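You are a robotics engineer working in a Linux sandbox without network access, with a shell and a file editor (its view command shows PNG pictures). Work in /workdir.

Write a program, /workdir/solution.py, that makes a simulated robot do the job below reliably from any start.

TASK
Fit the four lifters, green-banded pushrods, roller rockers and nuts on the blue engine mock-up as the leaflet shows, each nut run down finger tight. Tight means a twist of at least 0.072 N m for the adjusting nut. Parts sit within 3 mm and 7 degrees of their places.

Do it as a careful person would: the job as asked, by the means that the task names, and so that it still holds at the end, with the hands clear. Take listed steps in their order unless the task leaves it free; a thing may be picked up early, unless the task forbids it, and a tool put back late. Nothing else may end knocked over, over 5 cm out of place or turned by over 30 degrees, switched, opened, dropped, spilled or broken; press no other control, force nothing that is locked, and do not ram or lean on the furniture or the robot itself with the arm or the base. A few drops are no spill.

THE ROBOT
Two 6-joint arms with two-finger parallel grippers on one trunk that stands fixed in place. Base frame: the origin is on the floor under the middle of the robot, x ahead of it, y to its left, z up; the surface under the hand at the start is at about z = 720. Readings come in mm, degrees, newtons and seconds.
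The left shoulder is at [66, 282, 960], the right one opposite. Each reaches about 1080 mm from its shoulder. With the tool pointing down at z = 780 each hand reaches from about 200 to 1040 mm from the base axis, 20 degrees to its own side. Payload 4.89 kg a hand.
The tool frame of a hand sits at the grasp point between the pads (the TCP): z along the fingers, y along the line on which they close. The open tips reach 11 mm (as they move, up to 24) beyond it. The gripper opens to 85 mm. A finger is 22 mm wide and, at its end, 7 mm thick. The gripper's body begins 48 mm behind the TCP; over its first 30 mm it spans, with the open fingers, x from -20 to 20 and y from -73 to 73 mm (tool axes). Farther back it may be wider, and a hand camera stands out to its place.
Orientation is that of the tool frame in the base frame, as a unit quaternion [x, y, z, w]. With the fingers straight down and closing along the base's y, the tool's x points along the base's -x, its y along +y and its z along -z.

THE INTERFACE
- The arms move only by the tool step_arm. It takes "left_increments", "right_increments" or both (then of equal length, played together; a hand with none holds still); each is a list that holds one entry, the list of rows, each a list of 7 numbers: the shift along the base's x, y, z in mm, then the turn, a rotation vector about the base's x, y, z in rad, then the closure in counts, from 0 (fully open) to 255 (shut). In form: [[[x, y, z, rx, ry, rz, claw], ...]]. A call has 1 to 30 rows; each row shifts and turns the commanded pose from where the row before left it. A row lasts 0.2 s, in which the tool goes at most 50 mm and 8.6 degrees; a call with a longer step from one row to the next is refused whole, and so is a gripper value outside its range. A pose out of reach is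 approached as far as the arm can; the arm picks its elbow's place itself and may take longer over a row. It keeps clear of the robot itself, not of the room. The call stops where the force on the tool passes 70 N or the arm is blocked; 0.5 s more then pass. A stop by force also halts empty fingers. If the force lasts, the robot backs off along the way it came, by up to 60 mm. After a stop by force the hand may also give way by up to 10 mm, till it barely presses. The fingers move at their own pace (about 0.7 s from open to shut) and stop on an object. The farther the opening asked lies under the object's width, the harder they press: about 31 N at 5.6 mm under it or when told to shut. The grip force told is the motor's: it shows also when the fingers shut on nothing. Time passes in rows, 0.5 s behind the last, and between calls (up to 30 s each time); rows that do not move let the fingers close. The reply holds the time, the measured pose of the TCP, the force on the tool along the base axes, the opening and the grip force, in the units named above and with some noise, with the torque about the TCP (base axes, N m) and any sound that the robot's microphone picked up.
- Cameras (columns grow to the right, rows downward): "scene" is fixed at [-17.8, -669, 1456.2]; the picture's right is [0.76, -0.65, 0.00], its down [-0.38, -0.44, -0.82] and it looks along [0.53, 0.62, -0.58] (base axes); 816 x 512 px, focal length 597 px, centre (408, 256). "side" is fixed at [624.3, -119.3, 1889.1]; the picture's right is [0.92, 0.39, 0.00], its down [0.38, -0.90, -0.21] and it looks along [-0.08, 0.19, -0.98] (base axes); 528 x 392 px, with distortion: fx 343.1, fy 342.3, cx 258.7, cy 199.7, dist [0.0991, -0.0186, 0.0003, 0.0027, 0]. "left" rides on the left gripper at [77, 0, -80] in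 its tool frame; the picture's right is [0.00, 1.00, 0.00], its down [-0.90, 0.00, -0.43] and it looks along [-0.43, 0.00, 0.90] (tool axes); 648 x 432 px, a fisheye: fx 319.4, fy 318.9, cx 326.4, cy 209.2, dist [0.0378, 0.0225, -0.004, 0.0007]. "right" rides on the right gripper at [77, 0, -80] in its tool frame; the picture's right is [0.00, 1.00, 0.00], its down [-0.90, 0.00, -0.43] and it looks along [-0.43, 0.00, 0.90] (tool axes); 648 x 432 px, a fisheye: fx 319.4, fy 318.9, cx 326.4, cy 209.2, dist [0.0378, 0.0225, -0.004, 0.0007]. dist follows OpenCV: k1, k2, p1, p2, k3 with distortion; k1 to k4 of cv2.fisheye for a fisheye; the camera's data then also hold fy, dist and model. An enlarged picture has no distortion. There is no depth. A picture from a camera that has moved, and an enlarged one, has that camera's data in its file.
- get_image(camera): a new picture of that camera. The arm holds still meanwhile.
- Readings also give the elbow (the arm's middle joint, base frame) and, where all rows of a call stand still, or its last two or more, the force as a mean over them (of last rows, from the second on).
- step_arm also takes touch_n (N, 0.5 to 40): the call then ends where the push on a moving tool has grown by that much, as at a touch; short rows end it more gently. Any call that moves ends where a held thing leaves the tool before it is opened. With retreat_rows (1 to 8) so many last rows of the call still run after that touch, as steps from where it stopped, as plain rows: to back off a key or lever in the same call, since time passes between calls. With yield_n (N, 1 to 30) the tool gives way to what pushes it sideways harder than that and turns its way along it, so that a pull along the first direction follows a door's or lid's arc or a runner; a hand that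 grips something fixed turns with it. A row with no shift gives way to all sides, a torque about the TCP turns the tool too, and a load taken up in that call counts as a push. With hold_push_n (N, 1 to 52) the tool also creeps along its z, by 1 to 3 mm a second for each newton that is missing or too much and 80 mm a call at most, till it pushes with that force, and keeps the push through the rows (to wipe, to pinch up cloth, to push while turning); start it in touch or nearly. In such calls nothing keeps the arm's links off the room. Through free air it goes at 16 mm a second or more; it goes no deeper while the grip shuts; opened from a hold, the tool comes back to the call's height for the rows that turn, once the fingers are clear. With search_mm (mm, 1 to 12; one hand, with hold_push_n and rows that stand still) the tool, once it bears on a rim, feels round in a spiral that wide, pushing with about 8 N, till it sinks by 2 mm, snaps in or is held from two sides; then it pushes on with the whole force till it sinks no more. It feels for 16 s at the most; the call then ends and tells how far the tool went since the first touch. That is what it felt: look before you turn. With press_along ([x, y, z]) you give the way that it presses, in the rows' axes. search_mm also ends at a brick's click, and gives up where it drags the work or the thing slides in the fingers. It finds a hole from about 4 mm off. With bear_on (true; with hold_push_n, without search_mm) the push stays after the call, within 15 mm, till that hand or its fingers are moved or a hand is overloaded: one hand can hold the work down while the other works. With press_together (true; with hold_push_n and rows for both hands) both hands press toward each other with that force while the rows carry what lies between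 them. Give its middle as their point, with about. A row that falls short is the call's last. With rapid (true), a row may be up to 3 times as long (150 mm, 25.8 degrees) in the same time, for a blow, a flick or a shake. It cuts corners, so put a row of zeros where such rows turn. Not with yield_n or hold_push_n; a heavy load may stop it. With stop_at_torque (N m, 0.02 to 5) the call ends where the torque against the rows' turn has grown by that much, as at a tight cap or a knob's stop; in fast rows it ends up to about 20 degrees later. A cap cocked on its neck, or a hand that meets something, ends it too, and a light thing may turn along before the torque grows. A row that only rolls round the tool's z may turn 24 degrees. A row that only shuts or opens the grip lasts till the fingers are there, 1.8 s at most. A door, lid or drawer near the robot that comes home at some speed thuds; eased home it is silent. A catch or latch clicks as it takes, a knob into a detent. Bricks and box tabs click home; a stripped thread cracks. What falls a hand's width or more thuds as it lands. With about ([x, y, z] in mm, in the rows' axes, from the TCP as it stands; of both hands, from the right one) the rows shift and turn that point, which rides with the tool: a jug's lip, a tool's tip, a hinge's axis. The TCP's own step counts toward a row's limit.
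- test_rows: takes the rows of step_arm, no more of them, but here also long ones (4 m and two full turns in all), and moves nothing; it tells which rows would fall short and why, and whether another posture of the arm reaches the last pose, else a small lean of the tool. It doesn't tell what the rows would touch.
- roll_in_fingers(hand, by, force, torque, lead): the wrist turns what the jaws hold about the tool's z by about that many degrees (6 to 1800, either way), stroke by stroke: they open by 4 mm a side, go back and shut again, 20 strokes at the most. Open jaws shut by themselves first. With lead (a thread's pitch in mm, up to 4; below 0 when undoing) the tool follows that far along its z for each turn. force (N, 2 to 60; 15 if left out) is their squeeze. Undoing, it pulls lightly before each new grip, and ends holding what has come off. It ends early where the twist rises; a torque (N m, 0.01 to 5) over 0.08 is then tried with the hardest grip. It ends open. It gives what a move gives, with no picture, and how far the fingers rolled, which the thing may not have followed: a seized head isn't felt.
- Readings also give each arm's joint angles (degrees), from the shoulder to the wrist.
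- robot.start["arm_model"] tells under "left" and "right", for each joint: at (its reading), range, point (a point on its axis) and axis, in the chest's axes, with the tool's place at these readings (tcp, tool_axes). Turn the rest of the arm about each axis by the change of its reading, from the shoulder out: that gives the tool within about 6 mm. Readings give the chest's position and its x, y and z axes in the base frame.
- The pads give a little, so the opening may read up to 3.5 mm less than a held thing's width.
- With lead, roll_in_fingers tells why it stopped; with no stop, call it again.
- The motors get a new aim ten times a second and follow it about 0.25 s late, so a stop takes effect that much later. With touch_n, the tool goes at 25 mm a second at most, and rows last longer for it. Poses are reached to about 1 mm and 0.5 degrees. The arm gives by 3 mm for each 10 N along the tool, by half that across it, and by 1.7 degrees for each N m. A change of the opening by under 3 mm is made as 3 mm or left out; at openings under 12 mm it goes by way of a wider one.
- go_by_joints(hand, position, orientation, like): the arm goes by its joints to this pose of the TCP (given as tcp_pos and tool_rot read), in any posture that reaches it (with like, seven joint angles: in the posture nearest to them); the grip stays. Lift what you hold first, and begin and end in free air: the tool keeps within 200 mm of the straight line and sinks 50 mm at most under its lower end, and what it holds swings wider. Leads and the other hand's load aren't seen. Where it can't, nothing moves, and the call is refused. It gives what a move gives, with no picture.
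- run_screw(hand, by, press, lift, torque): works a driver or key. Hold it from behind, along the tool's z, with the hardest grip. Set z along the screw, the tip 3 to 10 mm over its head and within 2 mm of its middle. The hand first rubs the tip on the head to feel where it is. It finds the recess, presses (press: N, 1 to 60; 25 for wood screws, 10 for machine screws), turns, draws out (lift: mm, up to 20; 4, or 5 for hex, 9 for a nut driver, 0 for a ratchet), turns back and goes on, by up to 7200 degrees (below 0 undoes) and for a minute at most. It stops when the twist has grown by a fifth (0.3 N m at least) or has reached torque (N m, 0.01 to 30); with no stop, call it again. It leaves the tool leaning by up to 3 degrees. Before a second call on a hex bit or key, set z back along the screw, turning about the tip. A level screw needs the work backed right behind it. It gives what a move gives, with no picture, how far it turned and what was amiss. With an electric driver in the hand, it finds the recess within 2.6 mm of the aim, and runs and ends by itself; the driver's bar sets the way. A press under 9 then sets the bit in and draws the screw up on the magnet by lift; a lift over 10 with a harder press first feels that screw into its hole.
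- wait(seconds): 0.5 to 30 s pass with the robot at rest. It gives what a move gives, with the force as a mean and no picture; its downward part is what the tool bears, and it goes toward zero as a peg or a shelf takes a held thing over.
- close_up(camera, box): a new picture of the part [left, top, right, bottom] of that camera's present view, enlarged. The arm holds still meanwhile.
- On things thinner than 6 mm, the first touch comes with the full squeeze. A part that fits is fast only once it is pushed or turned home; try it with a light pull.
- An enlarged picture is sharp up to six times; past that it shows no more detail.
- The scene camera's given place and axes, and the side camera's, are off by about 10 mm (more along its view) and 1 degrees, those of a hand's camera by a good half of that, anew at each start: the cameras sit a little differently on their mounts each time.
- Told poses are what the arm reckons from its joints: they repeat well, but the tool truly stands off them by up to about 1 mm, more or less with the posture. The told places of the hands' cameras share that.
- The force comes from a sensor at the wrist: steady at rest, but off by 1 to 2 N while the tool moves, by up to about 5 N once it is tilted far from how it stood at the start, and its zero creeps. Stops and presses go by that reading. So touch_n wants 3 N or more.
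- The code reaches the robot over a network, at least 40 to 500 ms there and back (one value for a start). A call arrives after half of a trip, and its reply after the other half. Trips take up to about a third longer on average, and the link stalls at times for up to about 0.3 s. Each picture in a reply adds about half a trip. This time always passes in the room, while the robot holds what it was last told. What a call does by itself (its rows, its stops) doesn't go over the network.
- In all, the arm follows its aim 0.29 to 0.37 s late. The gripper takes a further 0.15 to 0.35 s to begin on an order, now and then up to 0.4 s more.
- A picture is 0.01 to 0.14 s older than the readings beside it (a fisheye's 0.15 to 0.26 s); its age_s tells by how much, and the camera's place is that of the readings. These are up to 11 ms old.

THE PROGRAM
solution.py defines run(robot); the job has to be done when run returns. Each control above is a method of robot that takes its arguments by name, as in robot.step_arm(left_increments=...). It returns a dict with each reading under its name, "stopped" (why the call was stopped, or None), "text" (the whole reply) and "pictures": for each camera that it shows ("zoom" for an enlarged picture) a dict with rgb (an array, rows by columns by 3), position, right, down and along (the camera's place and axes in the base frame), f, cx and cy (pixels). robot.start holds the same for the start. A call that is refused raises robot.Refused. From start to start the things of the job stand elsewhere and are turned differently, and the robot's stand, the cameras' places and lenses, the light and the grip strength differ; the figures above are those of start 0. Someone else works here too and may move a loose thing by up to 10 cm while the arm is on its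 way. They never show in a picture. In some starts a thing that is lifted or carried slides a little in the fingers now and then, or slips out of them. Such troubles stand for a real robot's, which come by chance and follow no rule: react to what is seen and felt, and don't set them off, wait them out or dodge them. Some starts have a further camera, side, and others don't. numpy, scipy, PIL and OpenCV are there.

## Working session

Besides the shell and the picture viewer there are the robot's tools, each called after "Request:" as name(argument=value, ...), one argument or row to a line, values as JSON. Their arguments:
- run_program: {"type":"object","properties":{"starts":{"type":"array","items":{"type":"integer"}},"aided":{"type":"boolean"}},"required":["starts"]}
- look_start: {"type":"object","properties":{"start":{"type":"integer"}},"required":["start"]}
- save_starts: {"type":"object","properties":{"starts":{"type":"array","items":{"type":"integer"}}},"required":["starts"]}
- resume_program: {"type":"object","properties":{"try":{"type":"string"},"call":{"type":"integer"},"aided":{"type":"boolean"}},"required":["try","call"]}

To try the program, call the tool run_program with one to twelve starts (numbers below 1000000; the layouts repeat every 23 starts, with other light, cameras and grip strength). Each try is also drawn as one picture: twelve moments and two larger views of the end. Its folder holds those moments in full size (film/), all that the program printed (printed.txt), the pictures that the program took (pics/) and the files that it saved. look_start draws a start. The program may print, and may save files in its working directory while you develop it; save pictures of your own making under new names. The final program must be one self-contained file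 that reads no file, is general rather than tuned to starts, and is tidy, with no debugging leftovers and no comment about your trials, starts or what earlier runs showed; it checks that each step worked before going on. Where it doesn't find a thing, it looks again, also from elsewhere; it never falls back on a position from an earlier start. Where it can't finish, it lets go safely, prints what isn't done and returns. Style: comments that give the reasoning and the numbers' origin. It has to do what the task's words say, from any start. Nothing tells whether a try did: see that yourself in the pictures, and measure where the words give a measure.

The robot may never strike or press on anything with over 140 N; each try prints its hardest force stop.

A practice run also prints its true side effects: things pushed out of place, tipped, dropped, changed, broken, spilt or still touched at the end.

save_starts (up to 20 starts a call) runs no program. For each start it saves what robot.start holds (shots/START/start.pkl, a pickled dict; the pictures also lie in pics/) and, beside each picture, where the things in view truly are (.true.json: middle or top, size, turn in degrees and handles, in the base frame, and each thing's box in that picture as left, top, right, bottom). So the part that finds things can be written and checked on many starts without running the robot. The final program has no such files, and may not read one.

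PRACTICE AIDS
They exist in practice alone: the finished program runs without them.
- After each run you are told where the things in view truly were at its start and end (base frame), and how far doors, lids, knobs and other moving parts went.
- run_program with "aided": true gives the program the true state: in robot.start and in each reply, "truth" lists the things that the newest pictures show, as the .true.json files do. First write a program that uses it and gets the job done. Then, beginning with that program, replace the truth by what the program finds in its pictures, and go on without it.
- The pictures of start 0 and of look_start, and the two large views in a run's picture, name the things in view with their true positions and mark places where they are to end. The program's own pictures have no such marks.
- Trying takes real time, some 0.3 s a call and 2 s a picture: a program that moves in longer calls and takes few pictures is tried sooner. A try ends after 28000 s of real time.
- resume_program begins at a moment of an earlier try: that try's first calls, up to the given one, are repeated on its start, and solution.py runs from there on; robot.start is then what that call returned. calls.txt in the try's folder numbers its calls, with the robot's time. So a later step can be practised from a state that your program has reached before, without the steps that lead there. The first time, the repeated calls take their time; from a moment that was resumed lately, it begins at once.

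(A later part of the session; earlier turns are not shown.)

```bash
cd /workdir && cat src/m_job.py
```

```text
# ------------------------------------------------------------------------------------- the job

DIRECTIONS = np.vstack([Z] + [unit(ring(np.tan(np.radians(lean)), 1, 12)) for lean in (12, 24, 36, 48, 62)])
# Camera places in the engine's frame for the left hand (mirrored for the right), each with a roll.
# Those for calibrating differ widely in roll and tilt: that tells the camera's seat from the
# engine's place. Those for the survey list the middles of the patches of bench that they picture.
ENGINE_EYES = [((-210, 0, 440), 0), ((-90, 160, 490), -60), ((30, 30, 540), -90), ((-40, 0, 540), 0),
               ((-90, -160, 490), 60), ((130, 60, 520), 90)]
BESIDE, BEYOND = [(-70, 270), (130, 270)], [(-50, 470), (130, 470)]
SURVEY_EYES = [((-170, 80, 450), 0, [(-120, 0), (-100, 220)]), ((-90, 270, 420), 0, BESIDE),
               ((30, 440, 400), -60, BESIDE + BEYOND), ((170, 290, 420), 60, BESIDE + BEYOND),
               ((170, 90, 490), 90, [(180, 0), (180, 220)])]


class Job:
    """Looks, plans and acts, one part at a time."""

    def __init__(self, robot):
        self.robot, self.scene = robot, None
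        self.arms = [Arm(robot, side) for side in ("left", "right")]
        self.holding = None  # the move under way, from the grip until the release
        self.is_stale = True  # whether the bench has to be surveyed (again)
        self.setbacks = []  # (arm, place) of each part that an arm did not get on with
        self.failed = []  # the tool poses of the grips and releases that went wrong

    def other(self, arm):
        return self.arms[arm is self.arms[0]]

    # ----- getting about

    def planner(self, arm, load=(), but=()):
        other = self.other(arm)
        room = Room(self.scene.solids(but) + arm_solids(other.side, other.angles))
        return Planner(arm.side, room, round(arm.gap), load)

    def go(self, arm, goal, load=(), but=(), midway=None):
        """Takes the hand to a pose, by feel where it is tight. `midway` is called shortly before."""
        planner = self.planner(arm, load, but)
        out, back = (planner.way_out(tool) or [tool] for tool in (arm.aim, goal))
        way = planner.route(out[-1], back[-1])
        if way is None:
            raise Trouble(f"there is no free way for the {arm.side} arm")
        arm.creep(out[1:], 12)
        poses = planner.paced(way)
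        if midway:
            count = max([k + 1 for k, tool in enumerate(poses) if tool[2, 3] > BENCH_Z + 235], default=0)
            arm.travel(poses[:count])
            midway()
            poses = poses[count:]
        arm.travel(poses)
        arm.creep(back[-2::-1], 6)

    def park(self, arm):
        if norm((arm.rest - arm.tool)[:3, 3]) > 10:
            self.go(arm, arm.rest)

    # ----- looking

    def aim_camera(self, arm, point, eyes, roll=None):
        """Takes the camera to the best place in reach among (cost, eye) pairs; tells if it did."""
        options = []
        for (cost, eye), degrees in itertools.product(eyes, range(-180, 180, 30)):
            # The point is put 8 degrees above the picture's middle, away from the fingers.
            camera = aimed(eye, point - eye, (self.scene.engine @ turn(Z, degrees))[:3, 1]) @ turn(X, -8)
            tool = camera @ inverse(HAND_CAMERA @ arm.mount)
            angles = posture(arm.side, tool, 3)
            if angles is not None:
                effort = 0.2 * norm(angles - arm.angles) if roll is None else 0.5 * abs(degrees - roll)
                options.append((cost + effort, tool))
        if options and not self.holding:
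            self.park(self.other(arm))
        planner = self.planner(arm)
        opened = Planner(arm.side, planner.room, 85)
        tools = (tool for _, tool in sorted(options, key=lambda option: option[0]) if opened.clearance(tool, 26) > 25)
        for tool in itertools.islice(tools, 3):
            with contextlib.suppress(Trouble):
                self.go(arm, tool)
                arm.set_gap(85)
                return True
        return False

    def look_from(self, arm, eye, roll, points, width):
        """Pictures of points from about a place, all in the engine's frame; none if out of reach."""
        eye, points = carry(self.scene.engine, eye), carry(self.scene.engine, points)
        wanted, far = unit(unit(eye - points).mean(0)), norm(eye - points).mean()
        middle = eye - far * wanted
        eyes = [(3 * angle(way, wanted), middle + far * way) for way in (wanted, *DIRECTIONS)
                if angle(way, wanted) < 30]
        return [arm.picture(point, width) for point in points] if self.aim_camera(arm, middle, eyes, roll) else []

    def look_closely(self, arm, things, width, count):
        """Pictures of things from well apart, and from where little hides them."""
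        middle = np.mean([thing.middle for thing in things], 0)
        marks = np.vstack([carry(thing.frame, thing.kind.shape.points[::3]) for thing in things])
        screens, views = self.scene.screens(things), []
        if self.holding:
            screens += placed(self.holding.arm.tool, hand_solids(self.holding.arm.gap))
        covered = np.array([hidden(middle + 400 * way, marks, screens).mean() for way in DIRECTIONS])
        for _ in range(count):
            apart = [min([angle(way, view.eye - middle) for view in views] + [45]) for way in DIRECTIONS]
            eyes = [(250 * share - 2.5 * degrees + abs(angle(way, Z) - 26) + far / 5, middle + far * way)
                    for way, share, degrees in zip(DIRECTIONS, covered, apart) for far in (220, 290, 370, 460)
                    if degrees > 10 and share < covered.min() + 0.5]
            if self.aim_camera(arm, middle, eyes):
                views.append(arm.picture(middle, width))
        return views

    def find_engine(self):
        """Finds the engine roughly by its colour; then each hand measures it and its own camera."""
        cameras = self.robot.start["pictures"]
        frame, area = find_blue_engine([View(picture) for picture in cameras.values()])
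        if area < 15000:  # square mm; the block shows about three times that
            for arm in self.arms:
                arm.travel(arm.line(shift(z=max(0, arm.rest[2, 3] - arm.aim[2, 3])) @ arm.aim, 12))
                arm.travel(arm.line(arm.rest, 12))
            frame, area = find_blue_engine([View(self.robot.get_image(camera=name)["pictures"][name])
                                            for name in cameras])
        if area < 8000:
            raise Trouble("the blue engine is not to be seen")
        self.scene = Scene(frame)
        for arm in sorted(self.arms, key=lambda arm: norm((arm.rest - frame)[:3, 3])):
            sign = 1 if arm.side == "left" else -1
            views = [view for (x, y, z), roll in ENGINE_EYES
                     for view in self.look_from(arm, (x, sign * y, z), sign * roll, [(5, 0, 210)], 300)]
            sightings = [(view, engine_in(view, self.scene.engine)) for view in views]
            sightings = [pair for pair in sightings if pair[1] is not None]
            if len(sightings) >= 3:
                arm.mount, arm.engine = calibrate(sightings)
                self.scene.engine = between(self.able_arms()[0].engine, self.able_arms()[-1].engine, 0.5)
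        if not self.able_arms():
            raise Trouble("neither hand's camera could measure the engine")

    def able_arms(self):
        return [arm for arm in self.arms if arm.engine is not None]

    def survey(self):
        """Pictures the bench all round the engine; while something is missing, also from elsewhere."""
        views = []
        for jitter in (0, 45):
            for sign, (eye, roll, patches) in itertools.product((1, -1), SURVEY_EYES):
                eye = np.multiply(eye, (1, sign, 1)) + Planner.random.normal(0, jitter, 3) * (1, 1, 0)
                for arm in self.able_arms()[::sign]:
                    pictures = self.look_from(arm, eye, sign * roll, [(x, sign * y, 0) for x, y in patches], 330)
                    views += pictures
                    if pictures:
                        break
            self.scene.take_stock(views, (-200, 330), (-560, 560), Scene.FLOORS)
            if self.scene.is_complete():
                break
        self.is_stale = False

    def glance(self, arm, point, width=450):
        """A picture that bears out that nothing round a point has been moved since it was found."""
        view = arm.picture(point, width)
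        moved = self.scene.moved_thing(view)
        if moved:
            raise Trouble(f"a {moved.kind.name} is no longer where it was seen")
        return view

    # ----- deciding

    def grip_planner(self, arm, thing):
        return GripPlanner(self.scene, arm, self.other(arm), thing, self.failed)

    def easiest(self, things):
        """The arm and the part that promise least trouble."""
        def effort(pair):
            arm, thing = pair
            move = self.grip_planner(arm, thing).direct()
            setbacks = sum(used is arm and norm(place - thing.middle) < 20 for used, place in self.setbacks)
            return (move.cost if move else 25 + norm(thing.middle - arm.rest[:3, 3]) / 100) + 12 * setbacks

        return min(itertools.product(self.able_arms(), things), key=effort)

    def choose(self, arm, thing):
        """The best move: to the engine, else to a spot from which it can go there, else into the open."""
        planner, stopgaps = self.grip_planner(arm, thing), []
        move = planner.direct()
        if move:
            return move
        onward = [planner] + [self.grip_planner(other, thing) for other in self.able_arms() if other is not arm]
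        for move in itertools.islice(planner.relays(), 40):
            if any(next_planner.direct(move.put.frames[0]) for next_planner in onward):
                return move
            stopgaps.append(move)
        return cheapest(stopgaps) or planner.rescue()

    # ----- handling a part

    def take(self, move):
        """Grips the part and lifts it clear; gives its frame in the tool's."""
        arm, thing, berth, name = move.arm, move.thing, move.take, move.thing.kind.name
        grasp, *_, lifted = [frame @ move.grip.tool for frame in berth.frames]
        arm.set_gap(berth.gap)
        self.go(arm, shift(*berth.away) @ grasp, midway=lambda: self.glance(arm, thing.middle))
        # A last look shows if it is still there, and takes out the arm's error in this posture.
        view = self.glance(arm, carry(grasp, 18 * Z), 170)
        error, score = thing.kind.shape.offset(view, thing.frame, self.scene.screens([thing]))
        if score > 0.5 and norm(error) > 3:
            raise Trouble(f"the {name} has shifted")
        error *= score > 0.5
        trim = shift(*error[:2], max(error[2], -0.5))
        if arm.feel(shift(*berth.away / 8) @ trim @ grasp):
            raise Trouble(f"the fingers met something on the way to the {name}")
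        if arm.feel(trim @ grasp):
            arm.slide(shift(*berth.away / 40) @ arm.aim)
        arm.set_gap(0)
        gap = arm.gap
        if gap < 5 or abs(gap - move.grip.width + 1) > move.grip.slack:  # the pads give a little
            arm.set_gap(berth.gap)
            raise Trouble(f"the fingers shut to {gap:.1f} mm, which is not on the {name}")
        self.holding, held = move, inverse(arm.tool) @ shift(*error) @ berth.frames[0]
        arm.creep(arm.line(lifted @ inverse(grasp) @ arm.aim, 4), 15)
        return held

    def check_hold(self, move):
        if move.arm.gap < 5:
            raise Trouble(f"the {move.thing.kind.name} has slipped out of the fingers")

    def in_hand(self, move, held, is_doubted):
        """The part's frame in the tool's: it may have slid or swivelled between the pads.

        The hand's own camera shows if it has, but judges depth too poorly to tell how. For that
        the other hand comes and looks.
        """
        arm, thing, nominal = move.arm, move.thing, inverse(move.grip.tool)
        kind, other = thing.kind, self.other(arm)

        def squared(frame):  # the pads centre the part and set it square to them
            axis = int(abs(nominal[1, 2]) < 0.5) + 1
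            was, now = (np.degrees(np.arctan2(f[0, axis], f[2, axis])) for f in (nominal, frame))
            return pose((frame[0, 3], nominal[1, 3], frame[2, 3]), (turn(Y, now - was) @ nominal)[:3, :3])

        thing.frame = arm.tool @ squared(held)
        views = [arm.picture(carry(arm.tool, 15 * Z + held[:3, 3] / 2), kind.field)]
        error, score = max((kind.shape.offset(views[0], thing.frame @ about, ()) for about in kind.turns[:4]),
                           key=lambda pair: pair[1])
        if score > 0.4 and norm(error) < 1.5 and not is_doubted:
            return squared(inverse(arm.tool) @ shift(*error) @ thing.frame)
        for view in self.look_closely(other, [thing], kind.field, 2) if other in self.able_arms() else []:
            view.frame = arm.engine @ inverse(other.engine) @ view.frame  # as the holding arm reckons
            view.fingers += placed(arm.tool, hand_solids(arm.gap))
            views.append(view)
        self.park(other)
        pads = shift(z=fingertip(move.grip.width) - 6)
        guesses = [arm.tool @ pads @ shift(x, 0, z) @ turn(Y, swivel) @ inverse(pads) @ squared(held) @ about
                   for x, z, swivel in lattice([0, -5, 5], [0, -5, 5], [0, -3, 3, -8, 8, -18, 18])
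                   for about in kind.turns[:3:2]]
        frame, score = kind.shape.fit(views, guesses, self.scene.screens([thing]), 4, (1, 1, 1, 0.01, 1, 0.01),
                                      arm.tool[:3, :3])
        return squared(inverse(arm.tool) @ frame if score > 0.3 else held)

    def bring(self, move, held):
        """Carries the part to where its way in begins."""
        load = placed(held, move.thing.kind.solids)
        self.go(move.arm, move.put.frames[-1] @ move.grip.tool, load, [move.thing])
        self.check_hold(move)

    def leave(self, move):
        """Lets go and draws the hand back."""
        move.arm.set_gap(max(move.put.gap, move.arm.gap + 5))
        self.holding = None
        move.arm.creep(move.arm.line(shift(*move.put.away) @ move.arm.aim, 4), 12)

    def set_down(self, move, held):
        self.bring(move, held)
        tool = move.put.frames[0] @ inverse(held)
        if move.arm.feel(shift(z=-4) @ tool):
            move.arm.slide(shift(z=0.5) @ move.arm.aim)
        move.thing.frame = move.arm.tool @ held
        self.leave(move)

    def insert(self, move, held):
        """Lowers the part into its place by feel, and lets go only once it is down."""
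        arm, thing, kind = move.arm, move.thing, move.thing.kind
        self.bring(move, held)
        for attempt in range(3):
            held = self.in_hand(move, held, attempt > 0)
            release, down, *_, above = [frame @ inverse(held) for frame in move.put.frames]
            if min(map(self.planner(arm, but=[thing]).clearance, (release, down, above))) < -2:
                raise Trouble(f"the {kind.name} has slid too far in the fingers")
            arm.creep(arm.line(above, 3), 8)
            arm.trim(shift(z=kind.entry) @ down)
            arm.feel(shift(z=-2 - (arm.aim - down)[2, 3]) @ arm.aim)
            self.check_hold(move)
            if (arm.tool - down)[2, 3] > 3 and kind is not GREEN_ROD:
                arm.search_down(5)
                self.check_hold(move)
            if (arm.tool - down)[2, 3] < max(4, kind.entry / 4):
                if kind is GREEN_ROD:
                    arm.travel(arm.line(shift(z=0.5) @ release @ inverse(down) @ arm.aim, 4))
                thing.frame = self.scene.engine @ shift(y=move.station) @ kind.seat
                self.leave(move)
                return
            arm.slide(shift(z=(above - arm.aim)[2, 3]) @ arm.aim)
        raise Trouble(f"the {kind.name} did not go down into its place")

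    def tighten(self, arm, nut):
        """Runs a nut down from straight above until the twist rises, and tries that twist again."""
        top = arm.engine @ shift(y=nut.station) @ NUT.seat
        # The tips end 2 mm up the hexagon, and so stay 4 mm above the rocker at the end.
        tools = [top @ turn(Z, yaw) @ DOWN @ shift(z=-9 - fingertip(17)) for yaw in range(0, 360, 30)]
        tools = [tool for tool in tools if all(posture(arm.side, tool @ turn(Z, d)) is not None for d in (-70, 0, 70))]
        if not tools:
            raise Trouble("the nut is out of reach from above")
        tool = shift(z=nut.frame[2, 3] - top[2, 3]) @ min(tools, key=lambda tool: abs(posture(arm.side, tool)[5]))
        self.park(self.other(arm))
        self.go(arm, shift(z=35) @ tool)
        arm.set_gap(27)
        arm.trim(shift(z=16) @ tool)
        if arm.feel(shift(z=-16) @ arm.aim):
            raise Trouble("the fingers met something beside the nut")
        for _ in range(6):
            # 0.12 N m is well over the 0.072 asked for, yet no more than fingers give.
            stopped = arm.roll(by=1200, force=15, torque=0.12, lead=1.06)
            if "twist" in (stopped or "") and arm.reply["fingers rolled"] < 60:
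                nut.is_tight = True
                break
        nut.frame = self.scene.engine @ shift(y=nut.station, z=-NUT.run) @ NUT.seat
        arm.slide(shift(z=40) @ arm.aim)
        if not nut.is_tight:
            raise Trouble("the nut did not come tight")

    def inspect(self, arm, things):
        """Looks whether parts sit in their places on the engine; one that does not counts as loose."""
        views = self.look_closely(arm, things, 260, 3)
        for thing in things:
            self.scene.check_seat(thing, views, arm.engine)
        if any(thing.station is None for thing in things):
            raise Trouble("a part does not sit in its place")

    # ----- the steps of the leaflet

    def fit(self, arm, thing):
        """Fits a part, if need be by way of a better place to take it from."""
        for _ in range(4):
            if not self.scene.measure(thing, self.look_closely(arm, [thing], thing.kind.field, 3)):
                self.scene.mirages.append(thing)
                raise Trouble(f"no {thing.kind.name} is where one was seen")
            self.glance(arm, thing.middle)
            self.setbacks.append((arm, thing.middle))
            move = self.choose(arm, thing)
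            if not move:
                return
            self.failed += [berth.frames[0] @ move.grip.tool for berth in (move.take, move.put)]
            held = self.take(move)
            (self.set_down if move.station is None else self.insert)(move, held)
            del self.failed[-2:], self.setbacks[-1]  # it went well
            if move.station is not None:
                self.inspect(arm, [thing])
                return
            arm, _ = self.easiest([thing])

    def advance(self, kind):
        """Does the next thing that a step needs."""
        if self.is_stale:
            self.survey()
        slack = [nut for nut in self.scene.fitted(NUT) if not nut.is_tight]
        if slack:
            arm = min(self.able_arms(), key=lambda arm: norm(slack[0].middle - arm.rest[:3, 3]))
            self.tighten(arm, slack[0])
            self.inspect(arm, slack[:1])
        elif self.scene.loose(kind):
            self.fit(*self.easiest(self.scene.loose(kind)))
        else:
            raise Trouble(f"no more {kind.name}s are to be seen")

    def recover(self):
        """Puts back what a hand still holds. After that, nothing is taken to be where it was."""
        move, self.is_stale = self.holding, True
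        if move and move.arm.gap > 5:
            with contextlib.suppress(Trouble):
                self.set_down(move._replace(put=move.take), inverse(move.grip.tool))
        if self.holding:
            move.arm.set_gap(move.arm.gap + 6)
            self.scene.things.remove(move.thing)
            self.holding = None

    def assemble(self):
        self.find_engine()
        for _ in range(45):
            kind = next((kind for kind in STEPS if self.scene.lacking(kind)), None)
            if kind is None:
                return
            try:
                self.advance(kind)
            except Trouble as trouble:
                print(f"Trying again, as {trouble}.")
                self.recover()


def run(robot):
    job = Job(robot)
    try:
        job.assemble()
    except Trouble as trouble:
        print(f"Not done: {trouble}.")
    for arm in job.arms:
        job.park(arm)
```

```bash
cd /workdir && cat src/a_geometry.py src/b_view.py src/c_body.py src/d_scene.py
```

```text
"""Assemble the valve train of the blue engine mock-up.

The leaflet's order is kept: four lifters into the bores (cup up), four green-banded pushrods
into the lifters and guide forks, four rockers onto the studs (roller on the valve), and four
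nuts (hex up), run down finger tight.

The hand cameras are calibrated on the bench and locate the engine. Each part is found in a
survey, measured from close by, and gripped in a way that a clearance model allows both where it
lies and where it goes. A part without such a grip is first set down better. Every step is
checked by feel or in a picture, and is done again where it failed.

Units are mm, degrees and newtons. A pose is a 4 x 4 matrix; sizes come from measuring the
things in calibrated pictures unless a comment says otherwise.
"""
import contextlib
import functools
import itertools
from collections import namedtuple

import cv2
import numpy as np
from scipy import ndimage
from scipy.optimize import differential_evolution, least_squares
from scipy.spatial.transform import Rotation

X, Y, Z = np.eye(3)
BENCH_Z = 720.0


class Trouble(Exception):
    """A step did not go as planned; the caller decides how to go on."""


# ---------------------------------------------------------------------------------- geometry

def norm(v):
    return np.sqrt(np.einsum("...i,...i", v, v))


def unit(v):
    v = np.asarray(v, float)
    return v / np.maximum(norm(v), 1e-12)[..., None]


def pose(position=(0, 0, 0), axes=np.eye(3)):
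    result = np.eye(4)
    result[:3, :3], result[:3, 3] = axes, position
    return result


def shift(x=0.0, y=0.0, z=0.0):
    return pose((x, y, z))


def spin(rotation_vector):
    return cv2.Rodrigues(np.asarray(rotation_vector, float))[0]


def turn(axis, degrees):
    return pose(axes=spin(np.radians(degrees) * axis))


def inverse(frame):
    return pose(-frame[:3, 3] @ frame[:3, :3], frame[:3, :3].T)


def carry(frame, points):
    """Points given in a frame, expressed in the frame's parent."""
    return np.asarray(points, float) @ frame[:3, :3].T + frame[:3, 3]


def angle(a, b):
    return np.degrees(np.arccos(np.clip(unit(a) @ unit(b), -1, 1)))


def turned(a, b):
    """The angle between the orientations of two poses."""
    return np.degrees(np.arccos(np.clip((np.sum(a[:3, :3] * b[:3, :3]) - 1) / 2, -1, 1)))


def swing(a, b):
    """The rotation vector that turns one pose's axes into another's."""
    return Rotation.from_matrix(b[:3, :3] @ a[:3, :3].T).as_rotvec()


def heading(frame):
    return np.degrees(np.arctan2(frame[1, 0], frame[0, 0]))


def aimed(position, z_axis, x_hint):
    """A pose with the given z axis, and its x axis as near to the hint as that allows."""
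    z = unit(z_axis)
    y = unit(np.cross(z, x_hint))
    return pose(position, np.column_stack([np.cross(y, z), y, z]))


def ring(radius, z=0.0, count=24):
    a = np.arange(count) * 2 * np.pi / count
    return np.column_stack([radius * np.cos(a), radius * np.sin(a), np.full(count, float(z))])


def lattice(*axes):
    return np.stack(np.meshgrid(*axes, indexing="ij"), -1).reshape(-1, len(axes)).astype(float)


class Solid:
    """A box, or a cylinder along its z axis, that blocks the way and the view."""

    def __init__(self, frame, half, is_round=False):
        self.frame, self.half, self.is_round = frame, np.asarray(half, float), is_round

    def moved(self, frame):
        return Solid(frame @ self.frame, self.half, self.is_round)

    def grown(self, by):
        return Solid(self.frame, np.maximum(self.half + by, 0.1), self.is_round)

    def local(self, points):
        return (points - self.frame[:3, 3]) @ self.frame[:3, :3]

    def surface(self, spacing):
        """Points all over the surface, about that far apart."""
        steps = [np.linspace(-1, 1, int(np.ceil(2 * half / spacing)) + 1) for half in self.half]
        points = lattice(*steps)
        points = points[np.abs(points).max(1) == 1]
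        if self.is_round:
            points[:, :2] = unit(points[:, :2]) * np.abs(points[:, :2]).max(1, keepdims=True)
        return carry(self.frame, points * self.half)

    def hides(self, eye, points):
        """Whether the lines of sight from the eye to the points cross the solid."""
        start, half = self.local(eye)[:, None], self.half[:, None]
        step = self.frame[:3, :3].T @ (points - eye).T + 1e-9
        a, b = (-half - start) / step, (half - start) / step
        enter, leave = np.minimum(a, b).max(0), np.maximum(a, b).min(0)
        if self.is_round:
            square = step[0] ** 2 + step[1] ** 2
            middle = -(step[0] * start[0] + step[1] * start[1]) / square
            reach = middle ** 2 - (start[0] ** 2 + start[1] ** 2 - half[0] ** 2) / square
            reach = np.sign(reach) * np.sqrt(np.abs(reach))
            enter, leave = np.maximum(enter, middle - reach), np.minimum(leave, middle + reach)
        return (enter < leave) & (enter < 1) & (leave > 0)

    def corners(self):
        x, y, z = self.half
        if self.is_round:
            return carry(self.frame, np.vstack([ring(x, -z, 16), ring(x, z, 16)]))
        return carry(self.frame, lattice([-x, x], [-y, y], [-z, z]))


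def box(xs, ys, zs):
    spans = np.array([xs, ys, zs], float)
    return Solid(pose(spans.mean(1)), np.ptp(spans, axis=1) / 2)


def post(x, y, radius, zs):
    return Solid(shift(x, y, np.mean(zs)), (radius, radius, np.ptp(zs) / 2), True)


def placed(frame, solids):
    return [solid.moved(frame) for solid in solids]


def hidden(eye, points, solids):
    """Which points the solids hide from an eye. Only sights that pass near a solid are traced."""
    result = np.zeros(len(points), bool)
    if len(points) and len(solids):
        places = np.array([solid.frame[:3, 3] for solid in solids]) - eye
        tangents = norm(places) ** 2 - norm(np.array([solid.half for solid in solids])) ** 2
        near = (places @ unit(points - eye).T) ** 2 > tangents[:, None]
        for i in np.flatnonzero(near.any(1)):
            traced = np.flatnonzero(near[i] & ~result)
            result[traced] = solids[i].hides(eye, points[traced])
    return result


# ---------------------------------------------------------------------------------- pictures

class View:
    """A picture with its camera. `mount` corrects the told camera pose, in the camera's axes."""

    def __init__(self, picture, mount=np.eye(4)):
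        self.rgb = np.ascontiguousarray(picture["rgb"])
        u, _, vt = np.linalg.svd(np.column_stack([picture[k] for k in ("right", "down", "along")]))
        self.told = pose(picture["position"], u @ vt)
        self.frame = self.told @ mount
        self.focal = np.array([picture["f"], picture.get("fy", picture["f"])], float)
        # The told centre counts from the first pixel's edge, arrays count from its middle.
        self.centre = np.array([picture["cx"], picture["cy"]], float) - 0.5
        self.model, self.dist = picture.get("model"), picture.get("dist")
        self.size = np.array(self.rgb.shape[1::-1])
        self.fingers = []  # solids of the hand that took the picture
        self.cache = {}

    @property
    def eye(self):
        return self.frame[:3, 3]

    def project(self, points):
        q = (points - self.eye) @ self.frame[:3, :3]
        xy = q[..., :2] / np.maximum(q[..., 2:], 1.0)
        if self.model:
            r, k = norm(xy)[..., None] + 1e-9, self.dist
            if self.model == "fisheye":
                t = np.arctan(r)
                xy = xy * t * np.polyval([k[3], k[2], k[1], k[0], 1], t * t) / r
            else:
                xy = xy * np.polyval([k[4], k[1], k[0], 1], np.minimum(r * r, 1.5))
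        return xy * self.focal + self.centre

    def sights(self, pixels):
        """Lines of sight of an enlarged (undistorted) picture, in the camera's axes."""
        xy = (np.asarray(pixels, float) - self.centre) / self.focal
        return unit(np.concatenate([xy, np.ones_like(xy[..., :1])], -1))

    def within(self, pixels):
        return np.all((pixels >= 2) & (pixels <= self.size - 3), -1)

    def shows(self, points, screens):
        """The indices of the points that are in the picture and not hidden."""
        seen = np.flatnonzero(self.within(self.project(points)))
        return seen[~hidden(self.eye, points[seen], [*screens, *self.fingers])]

    def colours(self, points):
        u, v = np.rint(self.project(points)).astype(int).T
        return np.float32(cv2.blur(self.rgb, (3, 3))[v, u])


def summit(before, at, after):
    """Where the parabola through three evenly spaced values peaks, counted from the middle one."""
    return np.clip((after - before) / np.maximum(2 * (2 * at - before - after), 1e-9), -1, 1)


# ------------------------------------------------------------------------- the robot's own shape

# The left arm as robot.start["arm_model"] gives it; the right arm is its mirror image.
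ARM_BASE = np.array([60.0, 420.0, 960.0])
UPPER_ARM, FOREARM, WRIST_OFFSET, WRIST_LINK, HAND_LENGTH = 425.0, 392.0, 134.0, 100.0, 242.0
# The joints' ranges less a reserve. The elbow keeps off the stretched posture and off 158
# degrees, where the links meet; the fifth joint keeps off the wrist's singular postures.
JOINT_LOW = np.array([-160, -88, 14, -55, 22, -173])
JOINT_HIGH = np.array([160, 105, 154, 262, 158, 173])
DOWN = pose(axes=np.diag([-1.0, 1.0, -1.0]))
HAND_CAMERA = aimed((77, 0, -80), (-0.43, 0, 0.903), Y)
TRUNK = [box((-100, 205), (-560, 560), (0, 800))]


def mirrored(side, frame):
    flip = np.diag([1, 1 if side == "left" else -1, 1, 1])
    return flip @ frame @ flip


def posture(side, tool, reserve=0.0):
    """The six joint angles for a tool pose, with the elbow up; None where it is out of reach."""
    tool = mirrored(side, tool)
    wrist = tool[:3, 3] - HAND_LENGTH * tool[:3, 2] - ARM_BASE
    radius = np.hypot(wrist[0], wrist[1])
    if radius < WRIST_OFFSET + 25:
        return None
    slew = np.arctan2(wrist[1], wrist[0]) + np.arcsin(WRIST_OFFSET / radius)
    axes = spin(-slew * Z) @ tool[:3, :3] @ DOWN[:3, :3]
    pitch, roll = np.arctan2(axes[0, 2], axes[2, 2]), np.arctan2(axes[1, 0], axes[1, 1])
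    out = np.sqrt(radius ** 2 - WRIST_OFFSET ** 2) - WRIST_LINK * np.cos(pitch)
    up = wrist[2] + WRIST_LINK * np.sin(pitch)
    bend = (out ** 2 + up ** 2 - UPPER_ARM ** 2 - FOREARM ** 2) / (2 * UPPER_ARM * FOREARM)
    elbow = np.arccos(np.clip(bend, -1, 1))
    shoulder = np.arctan2(out, up) - np.arctan2(FOREARM * np.sin(elbow), UPPER_ARM + FOREARM * bend)
    angles = np.degrees([-slew, shoulder, elbow, shoulder + elbow - pitch,
                         np.arccos(np.clip(axes[1, 2], -1, 1)), roll])
    return angles if np.all((angles > JOINT_LOW + reserve) & (angles < JOINT_HIGH - reserve)) else None


def link_frames(side, angles):
    """The frames of the shoulder, the elbow, the first two wrist joints and the tool."""
    shoulder = pose(ARM_BASE) @ turn(Z, -angles[0]) @ turn(Y, angles[1])
    elbow = shoulder @ shift(z=UPPER_ARM) @ turn(Y, angles[2])
    first = elbow @ shift(z=FOREARM) @ turn(Y, -angles[3])
    second = first @ shift(WRIST_LINK, -WRIST_OFFSET) @ turn(X, angles[4] - 90)
    tool = second @ turn(Z, angles[5]) @ DOWN @ shift(z=HAND_LENGTH)
    return [mirrored(side, frame) for frame in (shoulder, elbow, first, second, tool)]


def links(side, angles):
    """The arm as capsules: (one end, other end, radius)."""
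    shoulder, elbow, first, second, _ = link_frames(side, angles)
    inward = -1 if side == "left" else 1
    spans = [(shoulder, (0, 138, 0), (0, 138, UPPER_ARM), 62),
             (elbow, (0, 138, 0), (0, 0, 0), 62),
             (elbow, (0, 7, 0), (0, 7, FOREARM), 48),
             (first, (0, -10, 0), (0, WRIST_OFFSET, 0), 45),
             (first, (-15, WRIST_OFFSET, 0), (WRIST_LINK, WRIST_OFFSET, 0), 45),
             (second, (0, 0, 20), (0, 0, -30), 40)]
    return [(*carry(frame, np.array([a, b]) * (1, inward, 1)), radius)
            for frame, a, b, radius in spans]


def fingertip(gap):
    """How far the tips reach beyond the TCP: the fingers swing on links 57 mm long."""
    return np.sqrt(57.15 ** 2 - (gap / 2 - 5.2) ** 2) - 32.5


def bar(a, b, half_width, half_thickness, across=X):
    a, b = np.asarray(a, float), np.asarray(b, float)
    return Solid(aimed((a + b) / 2, b - a, across), (half_width, half_thickness, norm(b - a) / 2))


def hand_solids(gap):
    """The gripper at an opening, in the tool frame; the first four solids are the fingers' ends."""
    tip, pad = fingertip(gap), gap / 2
    crank = 0.58 - np.arcsin((pad - 5.2) / 57.15)
    inner, outer = np.array([0, pad + 7.5, tip - 44.5]), np.array([0, pad + 25.5, tip - 51])
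    knuckle = np.array([0, 30.6 + 31.7 * np.cos(crank), -83.5 + 31.7 * np.sin(crank)])
    finger = [box((-11, 11), (pad, pad + 7), (tip - 38, tip)),
              box((-8, 8), (pad + 6, pad + 12.5), (tip - 40, tip - 7)),
              bar(inner, outer, 13.5, 6.5), bar((0, 13.2, -77.5), inner + 5 * Z, 19.5, 6),
              bar(outer, knuckle, 13.5, 7), bar((0, 30.6, -83.5), knuckle, 6, 9),
              *[Solid(pose(pin) @ turn(Y, 90), (7, 7, 13.5), True) for pin in (outer, knuckle)]]
    return [solid.moved(turn(Z, side)) for solid in finger for side in (0, 180)] + [
        box((-19.5, 19.5), (-24, 24), (-66, -48)), box((-19.5, 19.5), (-40, 40), (-104, -66)),
        post(0, 0, 41, (-150, -104)), post(0, 0, 41, (-200, -150)),
        box((-53, -30), (-18, 18), (-121, -85)), bar((36, 0, -123), (72, 0, -104), 8, 6, Y),
        box((-16, 16), (-5, 18), (-31, -8)).moved(HAND_CAMERA)]


# ---------------------------------------------------------------------------------- the bench

# The engine's frame lies on the bench under the middle of the row of studs; x runs from the
# lifter bores to the valves. Each station has a bore, a guide fork, a stud and a valve.
STATIONS = (76.0, 34.0, -34.0, -76.0)
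BORE_X, BORE_TOP, VALVE_X, STUD_TOP = -53.0, 76.0, 31.0, 276.0
BLUE_BLOCK = [box((-80, -20), (-120, 120), (8, 66)), box((-23, 111), (-119, 119), (8, 150))]
HEAD = box((-22, 100), (-120, 120), (150, 224))
BASE_PLATE = box((-93, 122.5), (-145, 145), (0, 8))
CAMSHAFT = Solid(shift(BORE_X, 0, 31) @ turn(X, 90), (15, 15, 133), True)
ENGINE = [BASE_PLATE, HEAD, CAMSHAFT, *BLUE_BLOCK, box((88, 100), (-120, 120), (224, 234))]
ENGINE += [box((-22, 100), (y - 6, y + 6), (224, 234)) for y in (-114, 114)]
ENGINE += [post(x, y, 7.5, (8, 14)) for x in (-82, 112) for y in (-134, 134)]
ENGINE += [box((-38, 10), (y - 33, y + 33), (222, 226)) for y in (-55, 55)]
ENGINE += [solid for y in STATIONS for solid in (post(BORE_X, y, 19, (60, BORE_TOP)),
                                                 post(0, y, 9, (225, 236)),
                                                 post(0, y, 5.3, (236, STUD_TOP)),
                                                 post(VALVE_X, y, 15, (215, 261)),
                                                 post(VALVE_X, y, 4, (261, 266)))]
BENCH = box((-172, 530), (-1500, 1500), (-60, 0))


def leaflet(x, ys, z, length):
    """A leaflet that leans back by 27 degrees, with the stand behind it."""
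    return box((0, 120), ys, (0, length)).moved(shift(x, 0, z) @ turn(Y, 27))


# What is fixed to the bench like the engine: the wall, the shelf with its sides, three leaflets,
# the oil pump on the right and the ignition tester with its leads on the left.
FIXTURES = [box((500, 900), (-1500, 1500), (0, 1500)),
            box((240, 500), (-231, 231), (168, 187)), leaflet(252, (-205, 205), 187, 305),
            box((249, 500), (-222, -203), (0, 170)), box((249, 500), (203, 222), (0, 170)),
            leaflet(238, (-950, -428), 0, 370), leaflet(245, (505, 1500), 0, 370),
            box((-20, 150), (-950, -595), (0, 130)), box((-172, 250), (-1500, -595), (0, 60)),
            box((0, 140), (448, 700), (0, 80)), box((-150, 0), (425, 700), (0, 25)),
            box((-140, 200), (650, 1500), (0, 250))]
```

```bash
cd /workdir && cat src/e_arm.py
```

```text
# ------------------------------------------------------------------------------------- moving

class Room:
    """The solids to keep clear of, stacked so that many distances are had at once."""

    def __init__(self, solids):
        frames = np.array([solid.frame for solid in solids])
        self.origins, self.axes = frames[:, None, :3, 3], frames[:, :3, :3]
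        self.half = np.array([solid.half for solid in solids])[:, None]
        self.is_round = np.array([solid.is_round for solid in solids])

    def distances(self, points, which=slice(None)):
        """Signed distances: a row for each solid, a column for each point."""
        q, is_round = np.abs((points - self.origins[which]) @ self.axes[which]), self.is_round[which]
        q[is_round, :, 0], q[is_round, :, 1] = np.hypot(q[is_round, :, 0], q[is_round, :, 1]), 0
        x, y, z = np.moveaxis(q - self.half[which], -1, 0)
        outside = np.sqrt(np.maximum(x, 0) ** 2 + np.maximum(y, 0) ** 2 + np.maximum(z, 0) ** 2)
        return outside + np.minimum(np.maximum(np.maximum(x, y), z), 0)

    def gaps(self, cloud, frame, enough):
        """How far each cluster of a cloud is from the solids; those far from them are skipped."""
        near = self.distances(carry(frame, cloud.middles)) - cloud.reaches < enough
        result = np.full(len(cloud.points), float(enough))
        if near.any():
            chosen = near.any(0)[cloud.cluster]
            fine = self.distances(carry(frame, cloud.points[chosen]), near.any(1))
            result[chosen] = np.minimum(fine.min(0) - cloud.radii[chosen], enough)
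        return np.minimum.reduceat(result, cloud.starts)

    def clearance(self, cloud, frame=np.eye(4), enough=15.0):
        return self.gaps(cloud, frame, enough).min()


class Cloud:
    """A moving body as clusters of balls, given as pairs (middle points, radius)."""

    def __init__(self, clusters):
        self.points = np.vstack([points for points, _ in clusters])
        self.cluster = np.repeat(np.arange(len(clusters)), [len(points) for points, _ in clusters])
        self.starts = np.searchsorted(self.cluster, np.arange(len(clusters)))
        self.radii = np.array([radius for _, radius in clusters], float)[self.cluster]
        self.middles = np.array([points.mean(0) for points, _ in clusters])
        self.reaches = np.array([norm(points - points.mean(0)).max() + radius
                                 for points, radius in clusters])


@functools.lru_cache(64)
def hand_cloud(gap, load):
    """The hand with what it holds. Behind the fingers the model is coarse and gets 2 mm more."""
    solids = hand_solids(gap)
    return Cloud([(solid.surface(6), 0) for solid in [*solids[:4], *load]]
                 + [(solid.surface(12), 2) for solid in solids[4:]])


def capsules(spans):
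    return [Solid(aimed((a + b) / 2, b - a, (0.3, 0.5, 0.7)), (r, r, norm(b - a) / 2 + r), True)
            for a, b, r in spans]


def arm_solids(side, angles):
    """An arm as the other one must keep clear of it."""
    hand = post(0, 0, 115, (-200, 40)).moved(link_frames(side, angles)[-1])
    return [hand, *capsules([(a, b, r + 15) for a, b, r in links(side, angles)])]


def between(a, b, share):
    """The pose at a share of the straight way from a to b."""
    return pose(a[:3, 3] + share * (b - a)[:3, 3], spin(share * swing(a, b)) @ a[:3, :3])


def cheapest(options):
    return min(filter(None, options), key=lambda option: option.cost, default=None)


WayOut = namedtuple("WayOut", "poses cost")


class Planner:
    """Finds free ways for one arm, with one opening and load, through one room."""

    MARGIN = 10.0  # kept on the way, as the arm lags behind its aim and rounds corners
    LEVERS = np.array([11, 11, 8, 5, 4, 2])  # about how many mm a degree of each joint moves
    random = np.random.default_rng(0)

    def __init__(self, side, room, gap, load=()):
        self.side, self.room, self.hand = side, room, hand_cloud(gap, tuple(load))

    def tool(self, angles):
        return link_frames(self.side, angles)[-1]

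    def gaps(self, tool, enough):
        """How much room each piece of the hand and arm has; None if out of reach."""
        angles = posture(self.side, tool)
        hand = None if angles is None else self.room.gaps(self.hand, tool, enough)
        if hand is None:
            return None
        spans = links(self.side, angles)
        arm = Cloud([(np.linspace(a, b, int(norm(b - a) / 30) + 2), r + 8) for a, b, r in spans[1:]])
        itself = Room(capsules(spans[:3])).clearance(self.hand, tool, enough + 15) - 15
        return np.concatenate([hand, self.room.gaps(arm, np.eye(4), enough), [itself]])

    def clearance(self, tool, enough=15.0):
        gaps = self.gaps(tool, enough)
        return -np.inf if gaps is None else gaps.min()

    def can_rise(self, tool):
        """Whether the way straight up, to above the engine, is free."""
        had = self.clearance(tool)
        return all(self.clearance(shift(z=rise) @ tool) > min(self.MARGIN, had - 0.7 + 0.05 * rise)
                   for rise in self.random.permutation(np.arange(10, BENCH_Z + 290 - tool[2, 3], 15)))

    def drawn_out(self, tool, pull):
        """The poses through which the hand goes if it is pulled one way while all things repel it.

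        Gives them with a mark for how tight it was, or None if the hand does not come free.
        """
        def nudged(tool, step):  # turns are about the hand's middle, and count in mm at its rim
            middle = carry(tool, -80 * Z)
            return pose(middle + step[:3], spin(step[3:] / 80)) @ shift(*-middle) @ tool

        poses, cost, least = [tool], 0.0, np.minimum(self.gaps(tool, 12) - 0.5, 1)
        for count in range(120):
            gaps, *probes = [self.gaps(nudged(poses[-1], step), 12) for step in 0.5 * np.eye(7, 6, -1)]
            is_stuck = count > 8 and norm((poses[-1] - poses[-8])[:3, 3]) + turned(poses[-1], poses[-8]) < 3
            if is_stuck or any(g is None for g in (gaps, *probes)) or np.any(gaps < least):
                break
            if count % 4 == 3 and self.can_rise(poses[-1]):
                return WayOut(poses, cost)
            slopes, weights = 2 * (np.array(probes) - gaps), 3 / np.maximum(gaps, 1)
            step = np.linalg.solve(np.eye(6) + slopes * weights @ slopes.T, pull + slopes * weights @ (12 - gaps))
            poses.append(nudged(poses[-1], step * min(0.7, 4 / norm(step))))
            cost += weights.max() ** 2
        return None

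    def way_out(self, tool):
        """Tool poses that lead from a tight place to one with the full margin; or None."""
        poses = [tool]
        if not self.can_rise(tool):
            pulls = np.pad(5 * unit([Z, *ring(1, 0.4, 8)]), ((0, 0), (0, 3)))
            way = self.clearance(tool) > -9 and cheapest(self.drawn_out(tool, pull) for pull in pulls)
            if not way:
                return None
            poses = way.poses
        while -9 < self.clearance(poses[-1]) < self.MARGIN and poses[-1][2, 3] < BENCH_Z + 290:
            poses.append(shift(z=4) @ poses[-1])
        return poses

    def is_free(self, a, b, ends):
        """Whether the way between two postures keeps the margin, which shrinks near the ends."""
        count = int(norm((b - a) * self.LEVERS) / 10) + 2
        for angles in self.random.permutation(np.linspace(a, b, count + 1)[1:]):
            needed = min(self.MARGIN, *(had - 0.7 + 0.04 * norm((angles - end) * self.LEVERS)
                                        for end, had in ends))
            if self.clearance(self.tool(angles), self.MARGIN) < needed:
                return False
        return True

    def route(self, start, goal, tries=500):
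        """Postures that lead from one tool pose to another, or None.

        A tree of free moves grows from either end, mostly upward, until the two can be joined.
        """
        roots = [posture(self.side, tool) for tool in (start, goal)]
        if any(root is None for root in roots):
            return None
        ends = [(root, self.clearance(tool)) for root, tool in zip(roots, (start, goal))]
        if self.is_free(*roots, ends):
            return roots
        trees = [[[root]] for root in roots]
        for attempt in range(tries):
            mine, other = trees[attempt % 2], trees[1 - attempt % 2]
            branch = mine[-1 if attempt < 10 else self.random.integers(len(mine))]
            tool = self.tool(branch[-1])
            if attempt < 10:
                tool = shift(z=70) @ tool
            else:
                size = self.random.choice([0.15, 0.4, 1.0])
                way = self.random.normal(0, 40, 3) + self.random.random(2) @ [90 * Z, -90 * tool[:3, 2]]
                twist = self.random.normal(0, 0.25, 3) + self.random.normal(0, 0.6) * tool[:3, 2]
                tool = pose(tool[:3, 3] + size * way, spin(size * twist) @ tool[:3, :3])
            angles = posture(self.side, tool)
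            if angles is None or not self.is_free(branch[-1], angles, ends):
                continue
            mine.append(branch + [angles])
            highest = max(other, key=lambda way: self.tool(way[-1])[2, 3])
            nearest = min(other, key=lambda way: norm((way[-1] - angles) * self.LEVERS))
            for rest in [nearest] + [highest] * (highest is not nearest):
                if self.is_free(angles, rest[-1], ends):
                    way = mine[-1] + rest[::-1]
                    return self.shortened(way[::-1] if attempt % 2 else way, ends)
        return None

    def shortened(self, way, ends):
        result, i = [way[0]], 0
        while i < len(way) - 1:
            i = next(j for j in range(len(way) - 1, i, -1)
                     if j == i + 1 or self.is_free(way[i], way[j], ends))
            result.append(way[i])
        return result

    def paced(self, way):
        """A tool pose for each row along the way: the less room there is, the shorter the row."""
        poses = [self.tool(way[0])]
        for a, b in zip(way, way[1:]):
            share = 0.0
            while share < 1:
                stride = np.clip(5 + 0.55 * self.clearance(poses[-1], 70), 6, 42)
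                ahead = self.tool(a + (share + 0.001) * (b - a))
                moved, swung = norm((ahead - poses[-1])[:3, 3]), turned(ahead, poses[-1])
                rows = max((moved + 1.5 * swung) / stride, swung / 7.8, 1e-6)
                share = min(1.0, share + 0.001 / rows)
                poses.append(self.tool(a + share * (b - a)))
        return poses[1:]


class Arm:
    """One arm with its gripper and camera."""

    def __init__(self, robot, side):
        self.robot, self.side, self.reply = robot, side, robot.start
        self.mount = np.eye(4)  # how the camera truly sits, against where it is told to be
        self.engine = None  # the engine's frame as this arm reckons it
        self.aim = self.tool  # the commanded pose, from which rows count
        self.closure = 0
        self.rest = mirrored(side, shift(300, 600, 1230) @ DOWN)  # high up, outside its own shoulder

    def reading(self, name):
        return self.reply[f"{self.side}_{name}"]

    @property
    def tool(self):
        return pose(self.reading("tcp_pos"), Rotation.from_quat(self.reading("tool_rot")).as_matrix())

    @property
    def gap(self):
        return self.reading("finger_gap")

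    @property
    def angles(self):
        return np.delete(self.reading("joint angles"), 2)  # the third of the seven never turns

    def follow(self, poses, **options):
        """Plays a row for each pose. Gives why the robot stopped early, or None."""
        for first in range(0, len(poses), 30):
            batch = poses[first:first + 30]
            rows = [[*(b - a)[:3, 3].tolist(), *swing(a, b).tolist(), self.closure]
                    for a, b in zip([self.aim, *batch], batch)]
            self.reply = self.robot.step_arm(**{f"{self.side}_increments": [rows]}, **options)
            self.aim, stopped = batch[-1], self.reply["stopped"]
            if any("out of reach" in key for key in self.reply):
                stopped = "out of reach"
            if stopped or "hold_push_n" in options:
                self.aim = self.tool
                return stopped
        return None

    def travel(self, poses):
        stopped = self.follow(poses + poses[-1:] * 2)  # two still rows let the arm come to rest
        if stopped:
            raise Trouble(f"the {self.side} arm stopped on its way: {stopped}")

    def line(self, goal, stride):
        count = int((norm((goal - self.aim)[:3, 3]) + 1.5 * turned(goal, self.aim)) / stride) + 1
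        return [between(self.aim, goal, (k + 1) / count) for k in range(count)]

    def slide(self, goal):
        self.travel(self.line(goal, 7))

    def feel(self, goal, force=4):
        """Goes straight toward a pose till something is touched; 4 N is just over the noise."""
        return self.follow(self.line(goal, 3), touch_n=force)

    def creep(self, poses, force):
        if self.follow(poses, touch_n=force):
            raise Trouble(f"the {self.side} hand touched something in a narrow place")

    def trim(self, goal):
        """Goes to a pose more exactly than the 1 mm to which the arm does by itself."""
        self.slide(goal)
        for _ in range(5):
            miss = (goal - self.tool)[:3, 3]
            if norm(miss) < 0.4:
                break
            self.travel([shift(*0.7 * miss) @ self.aim])

    def search_down(self, width):
        """Lets the robot feel round in a spiral till the held part sinks."""
        self.follow([self.aim] * 5, hold_push_n=8, search_mm=width, press_along=[0, 0, -1])

    def set_gap(self, gap):
        closure = int(np.clip(round(3 * (85 - gap)), 0, 255))
        if closure != self.closure or abs(gap - self.gap) > 3:
            self.closure = closure
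            self.follow([self.aim])

    def roll(self, **options):
        self.reply = self.robot.roll_in_fingers(hand=self.side, **options)
        self.aim, self.closure = self.tool, round(3 * (85 - self.gap))
        return self.reply["stopped"]

    def picture(self, point, width):
        """An enlarged picture that shows so many mm around a point."""
        camera = self.robot.start["pictures"][self.side]
        q = carry(inverse(self.tool @ HAND_CAMERA @ self.mount), point)
        middle = (camera["cx"], camera["cy"]) + camera["f"] * unit(q[:2]) * np.radians(angle(q, Z))
        half = np.clip(camera["f"] * np.arctan(width / 2 / norm(q)), 50, 200)
        middle = np.clip(middle, half, np.array(camera["rgb"].shape[1::-1]) - half)
        corners = [int(value) for value in (*(middle - half), *(middle + half))]
        view = View(self.robot.close_up(camera=self.side, box=corners)["pictures"]["zoom"], self.mount)
        view.fingers = placed(self.tool, hand_solids(self.gap)[:10])
        return view
```

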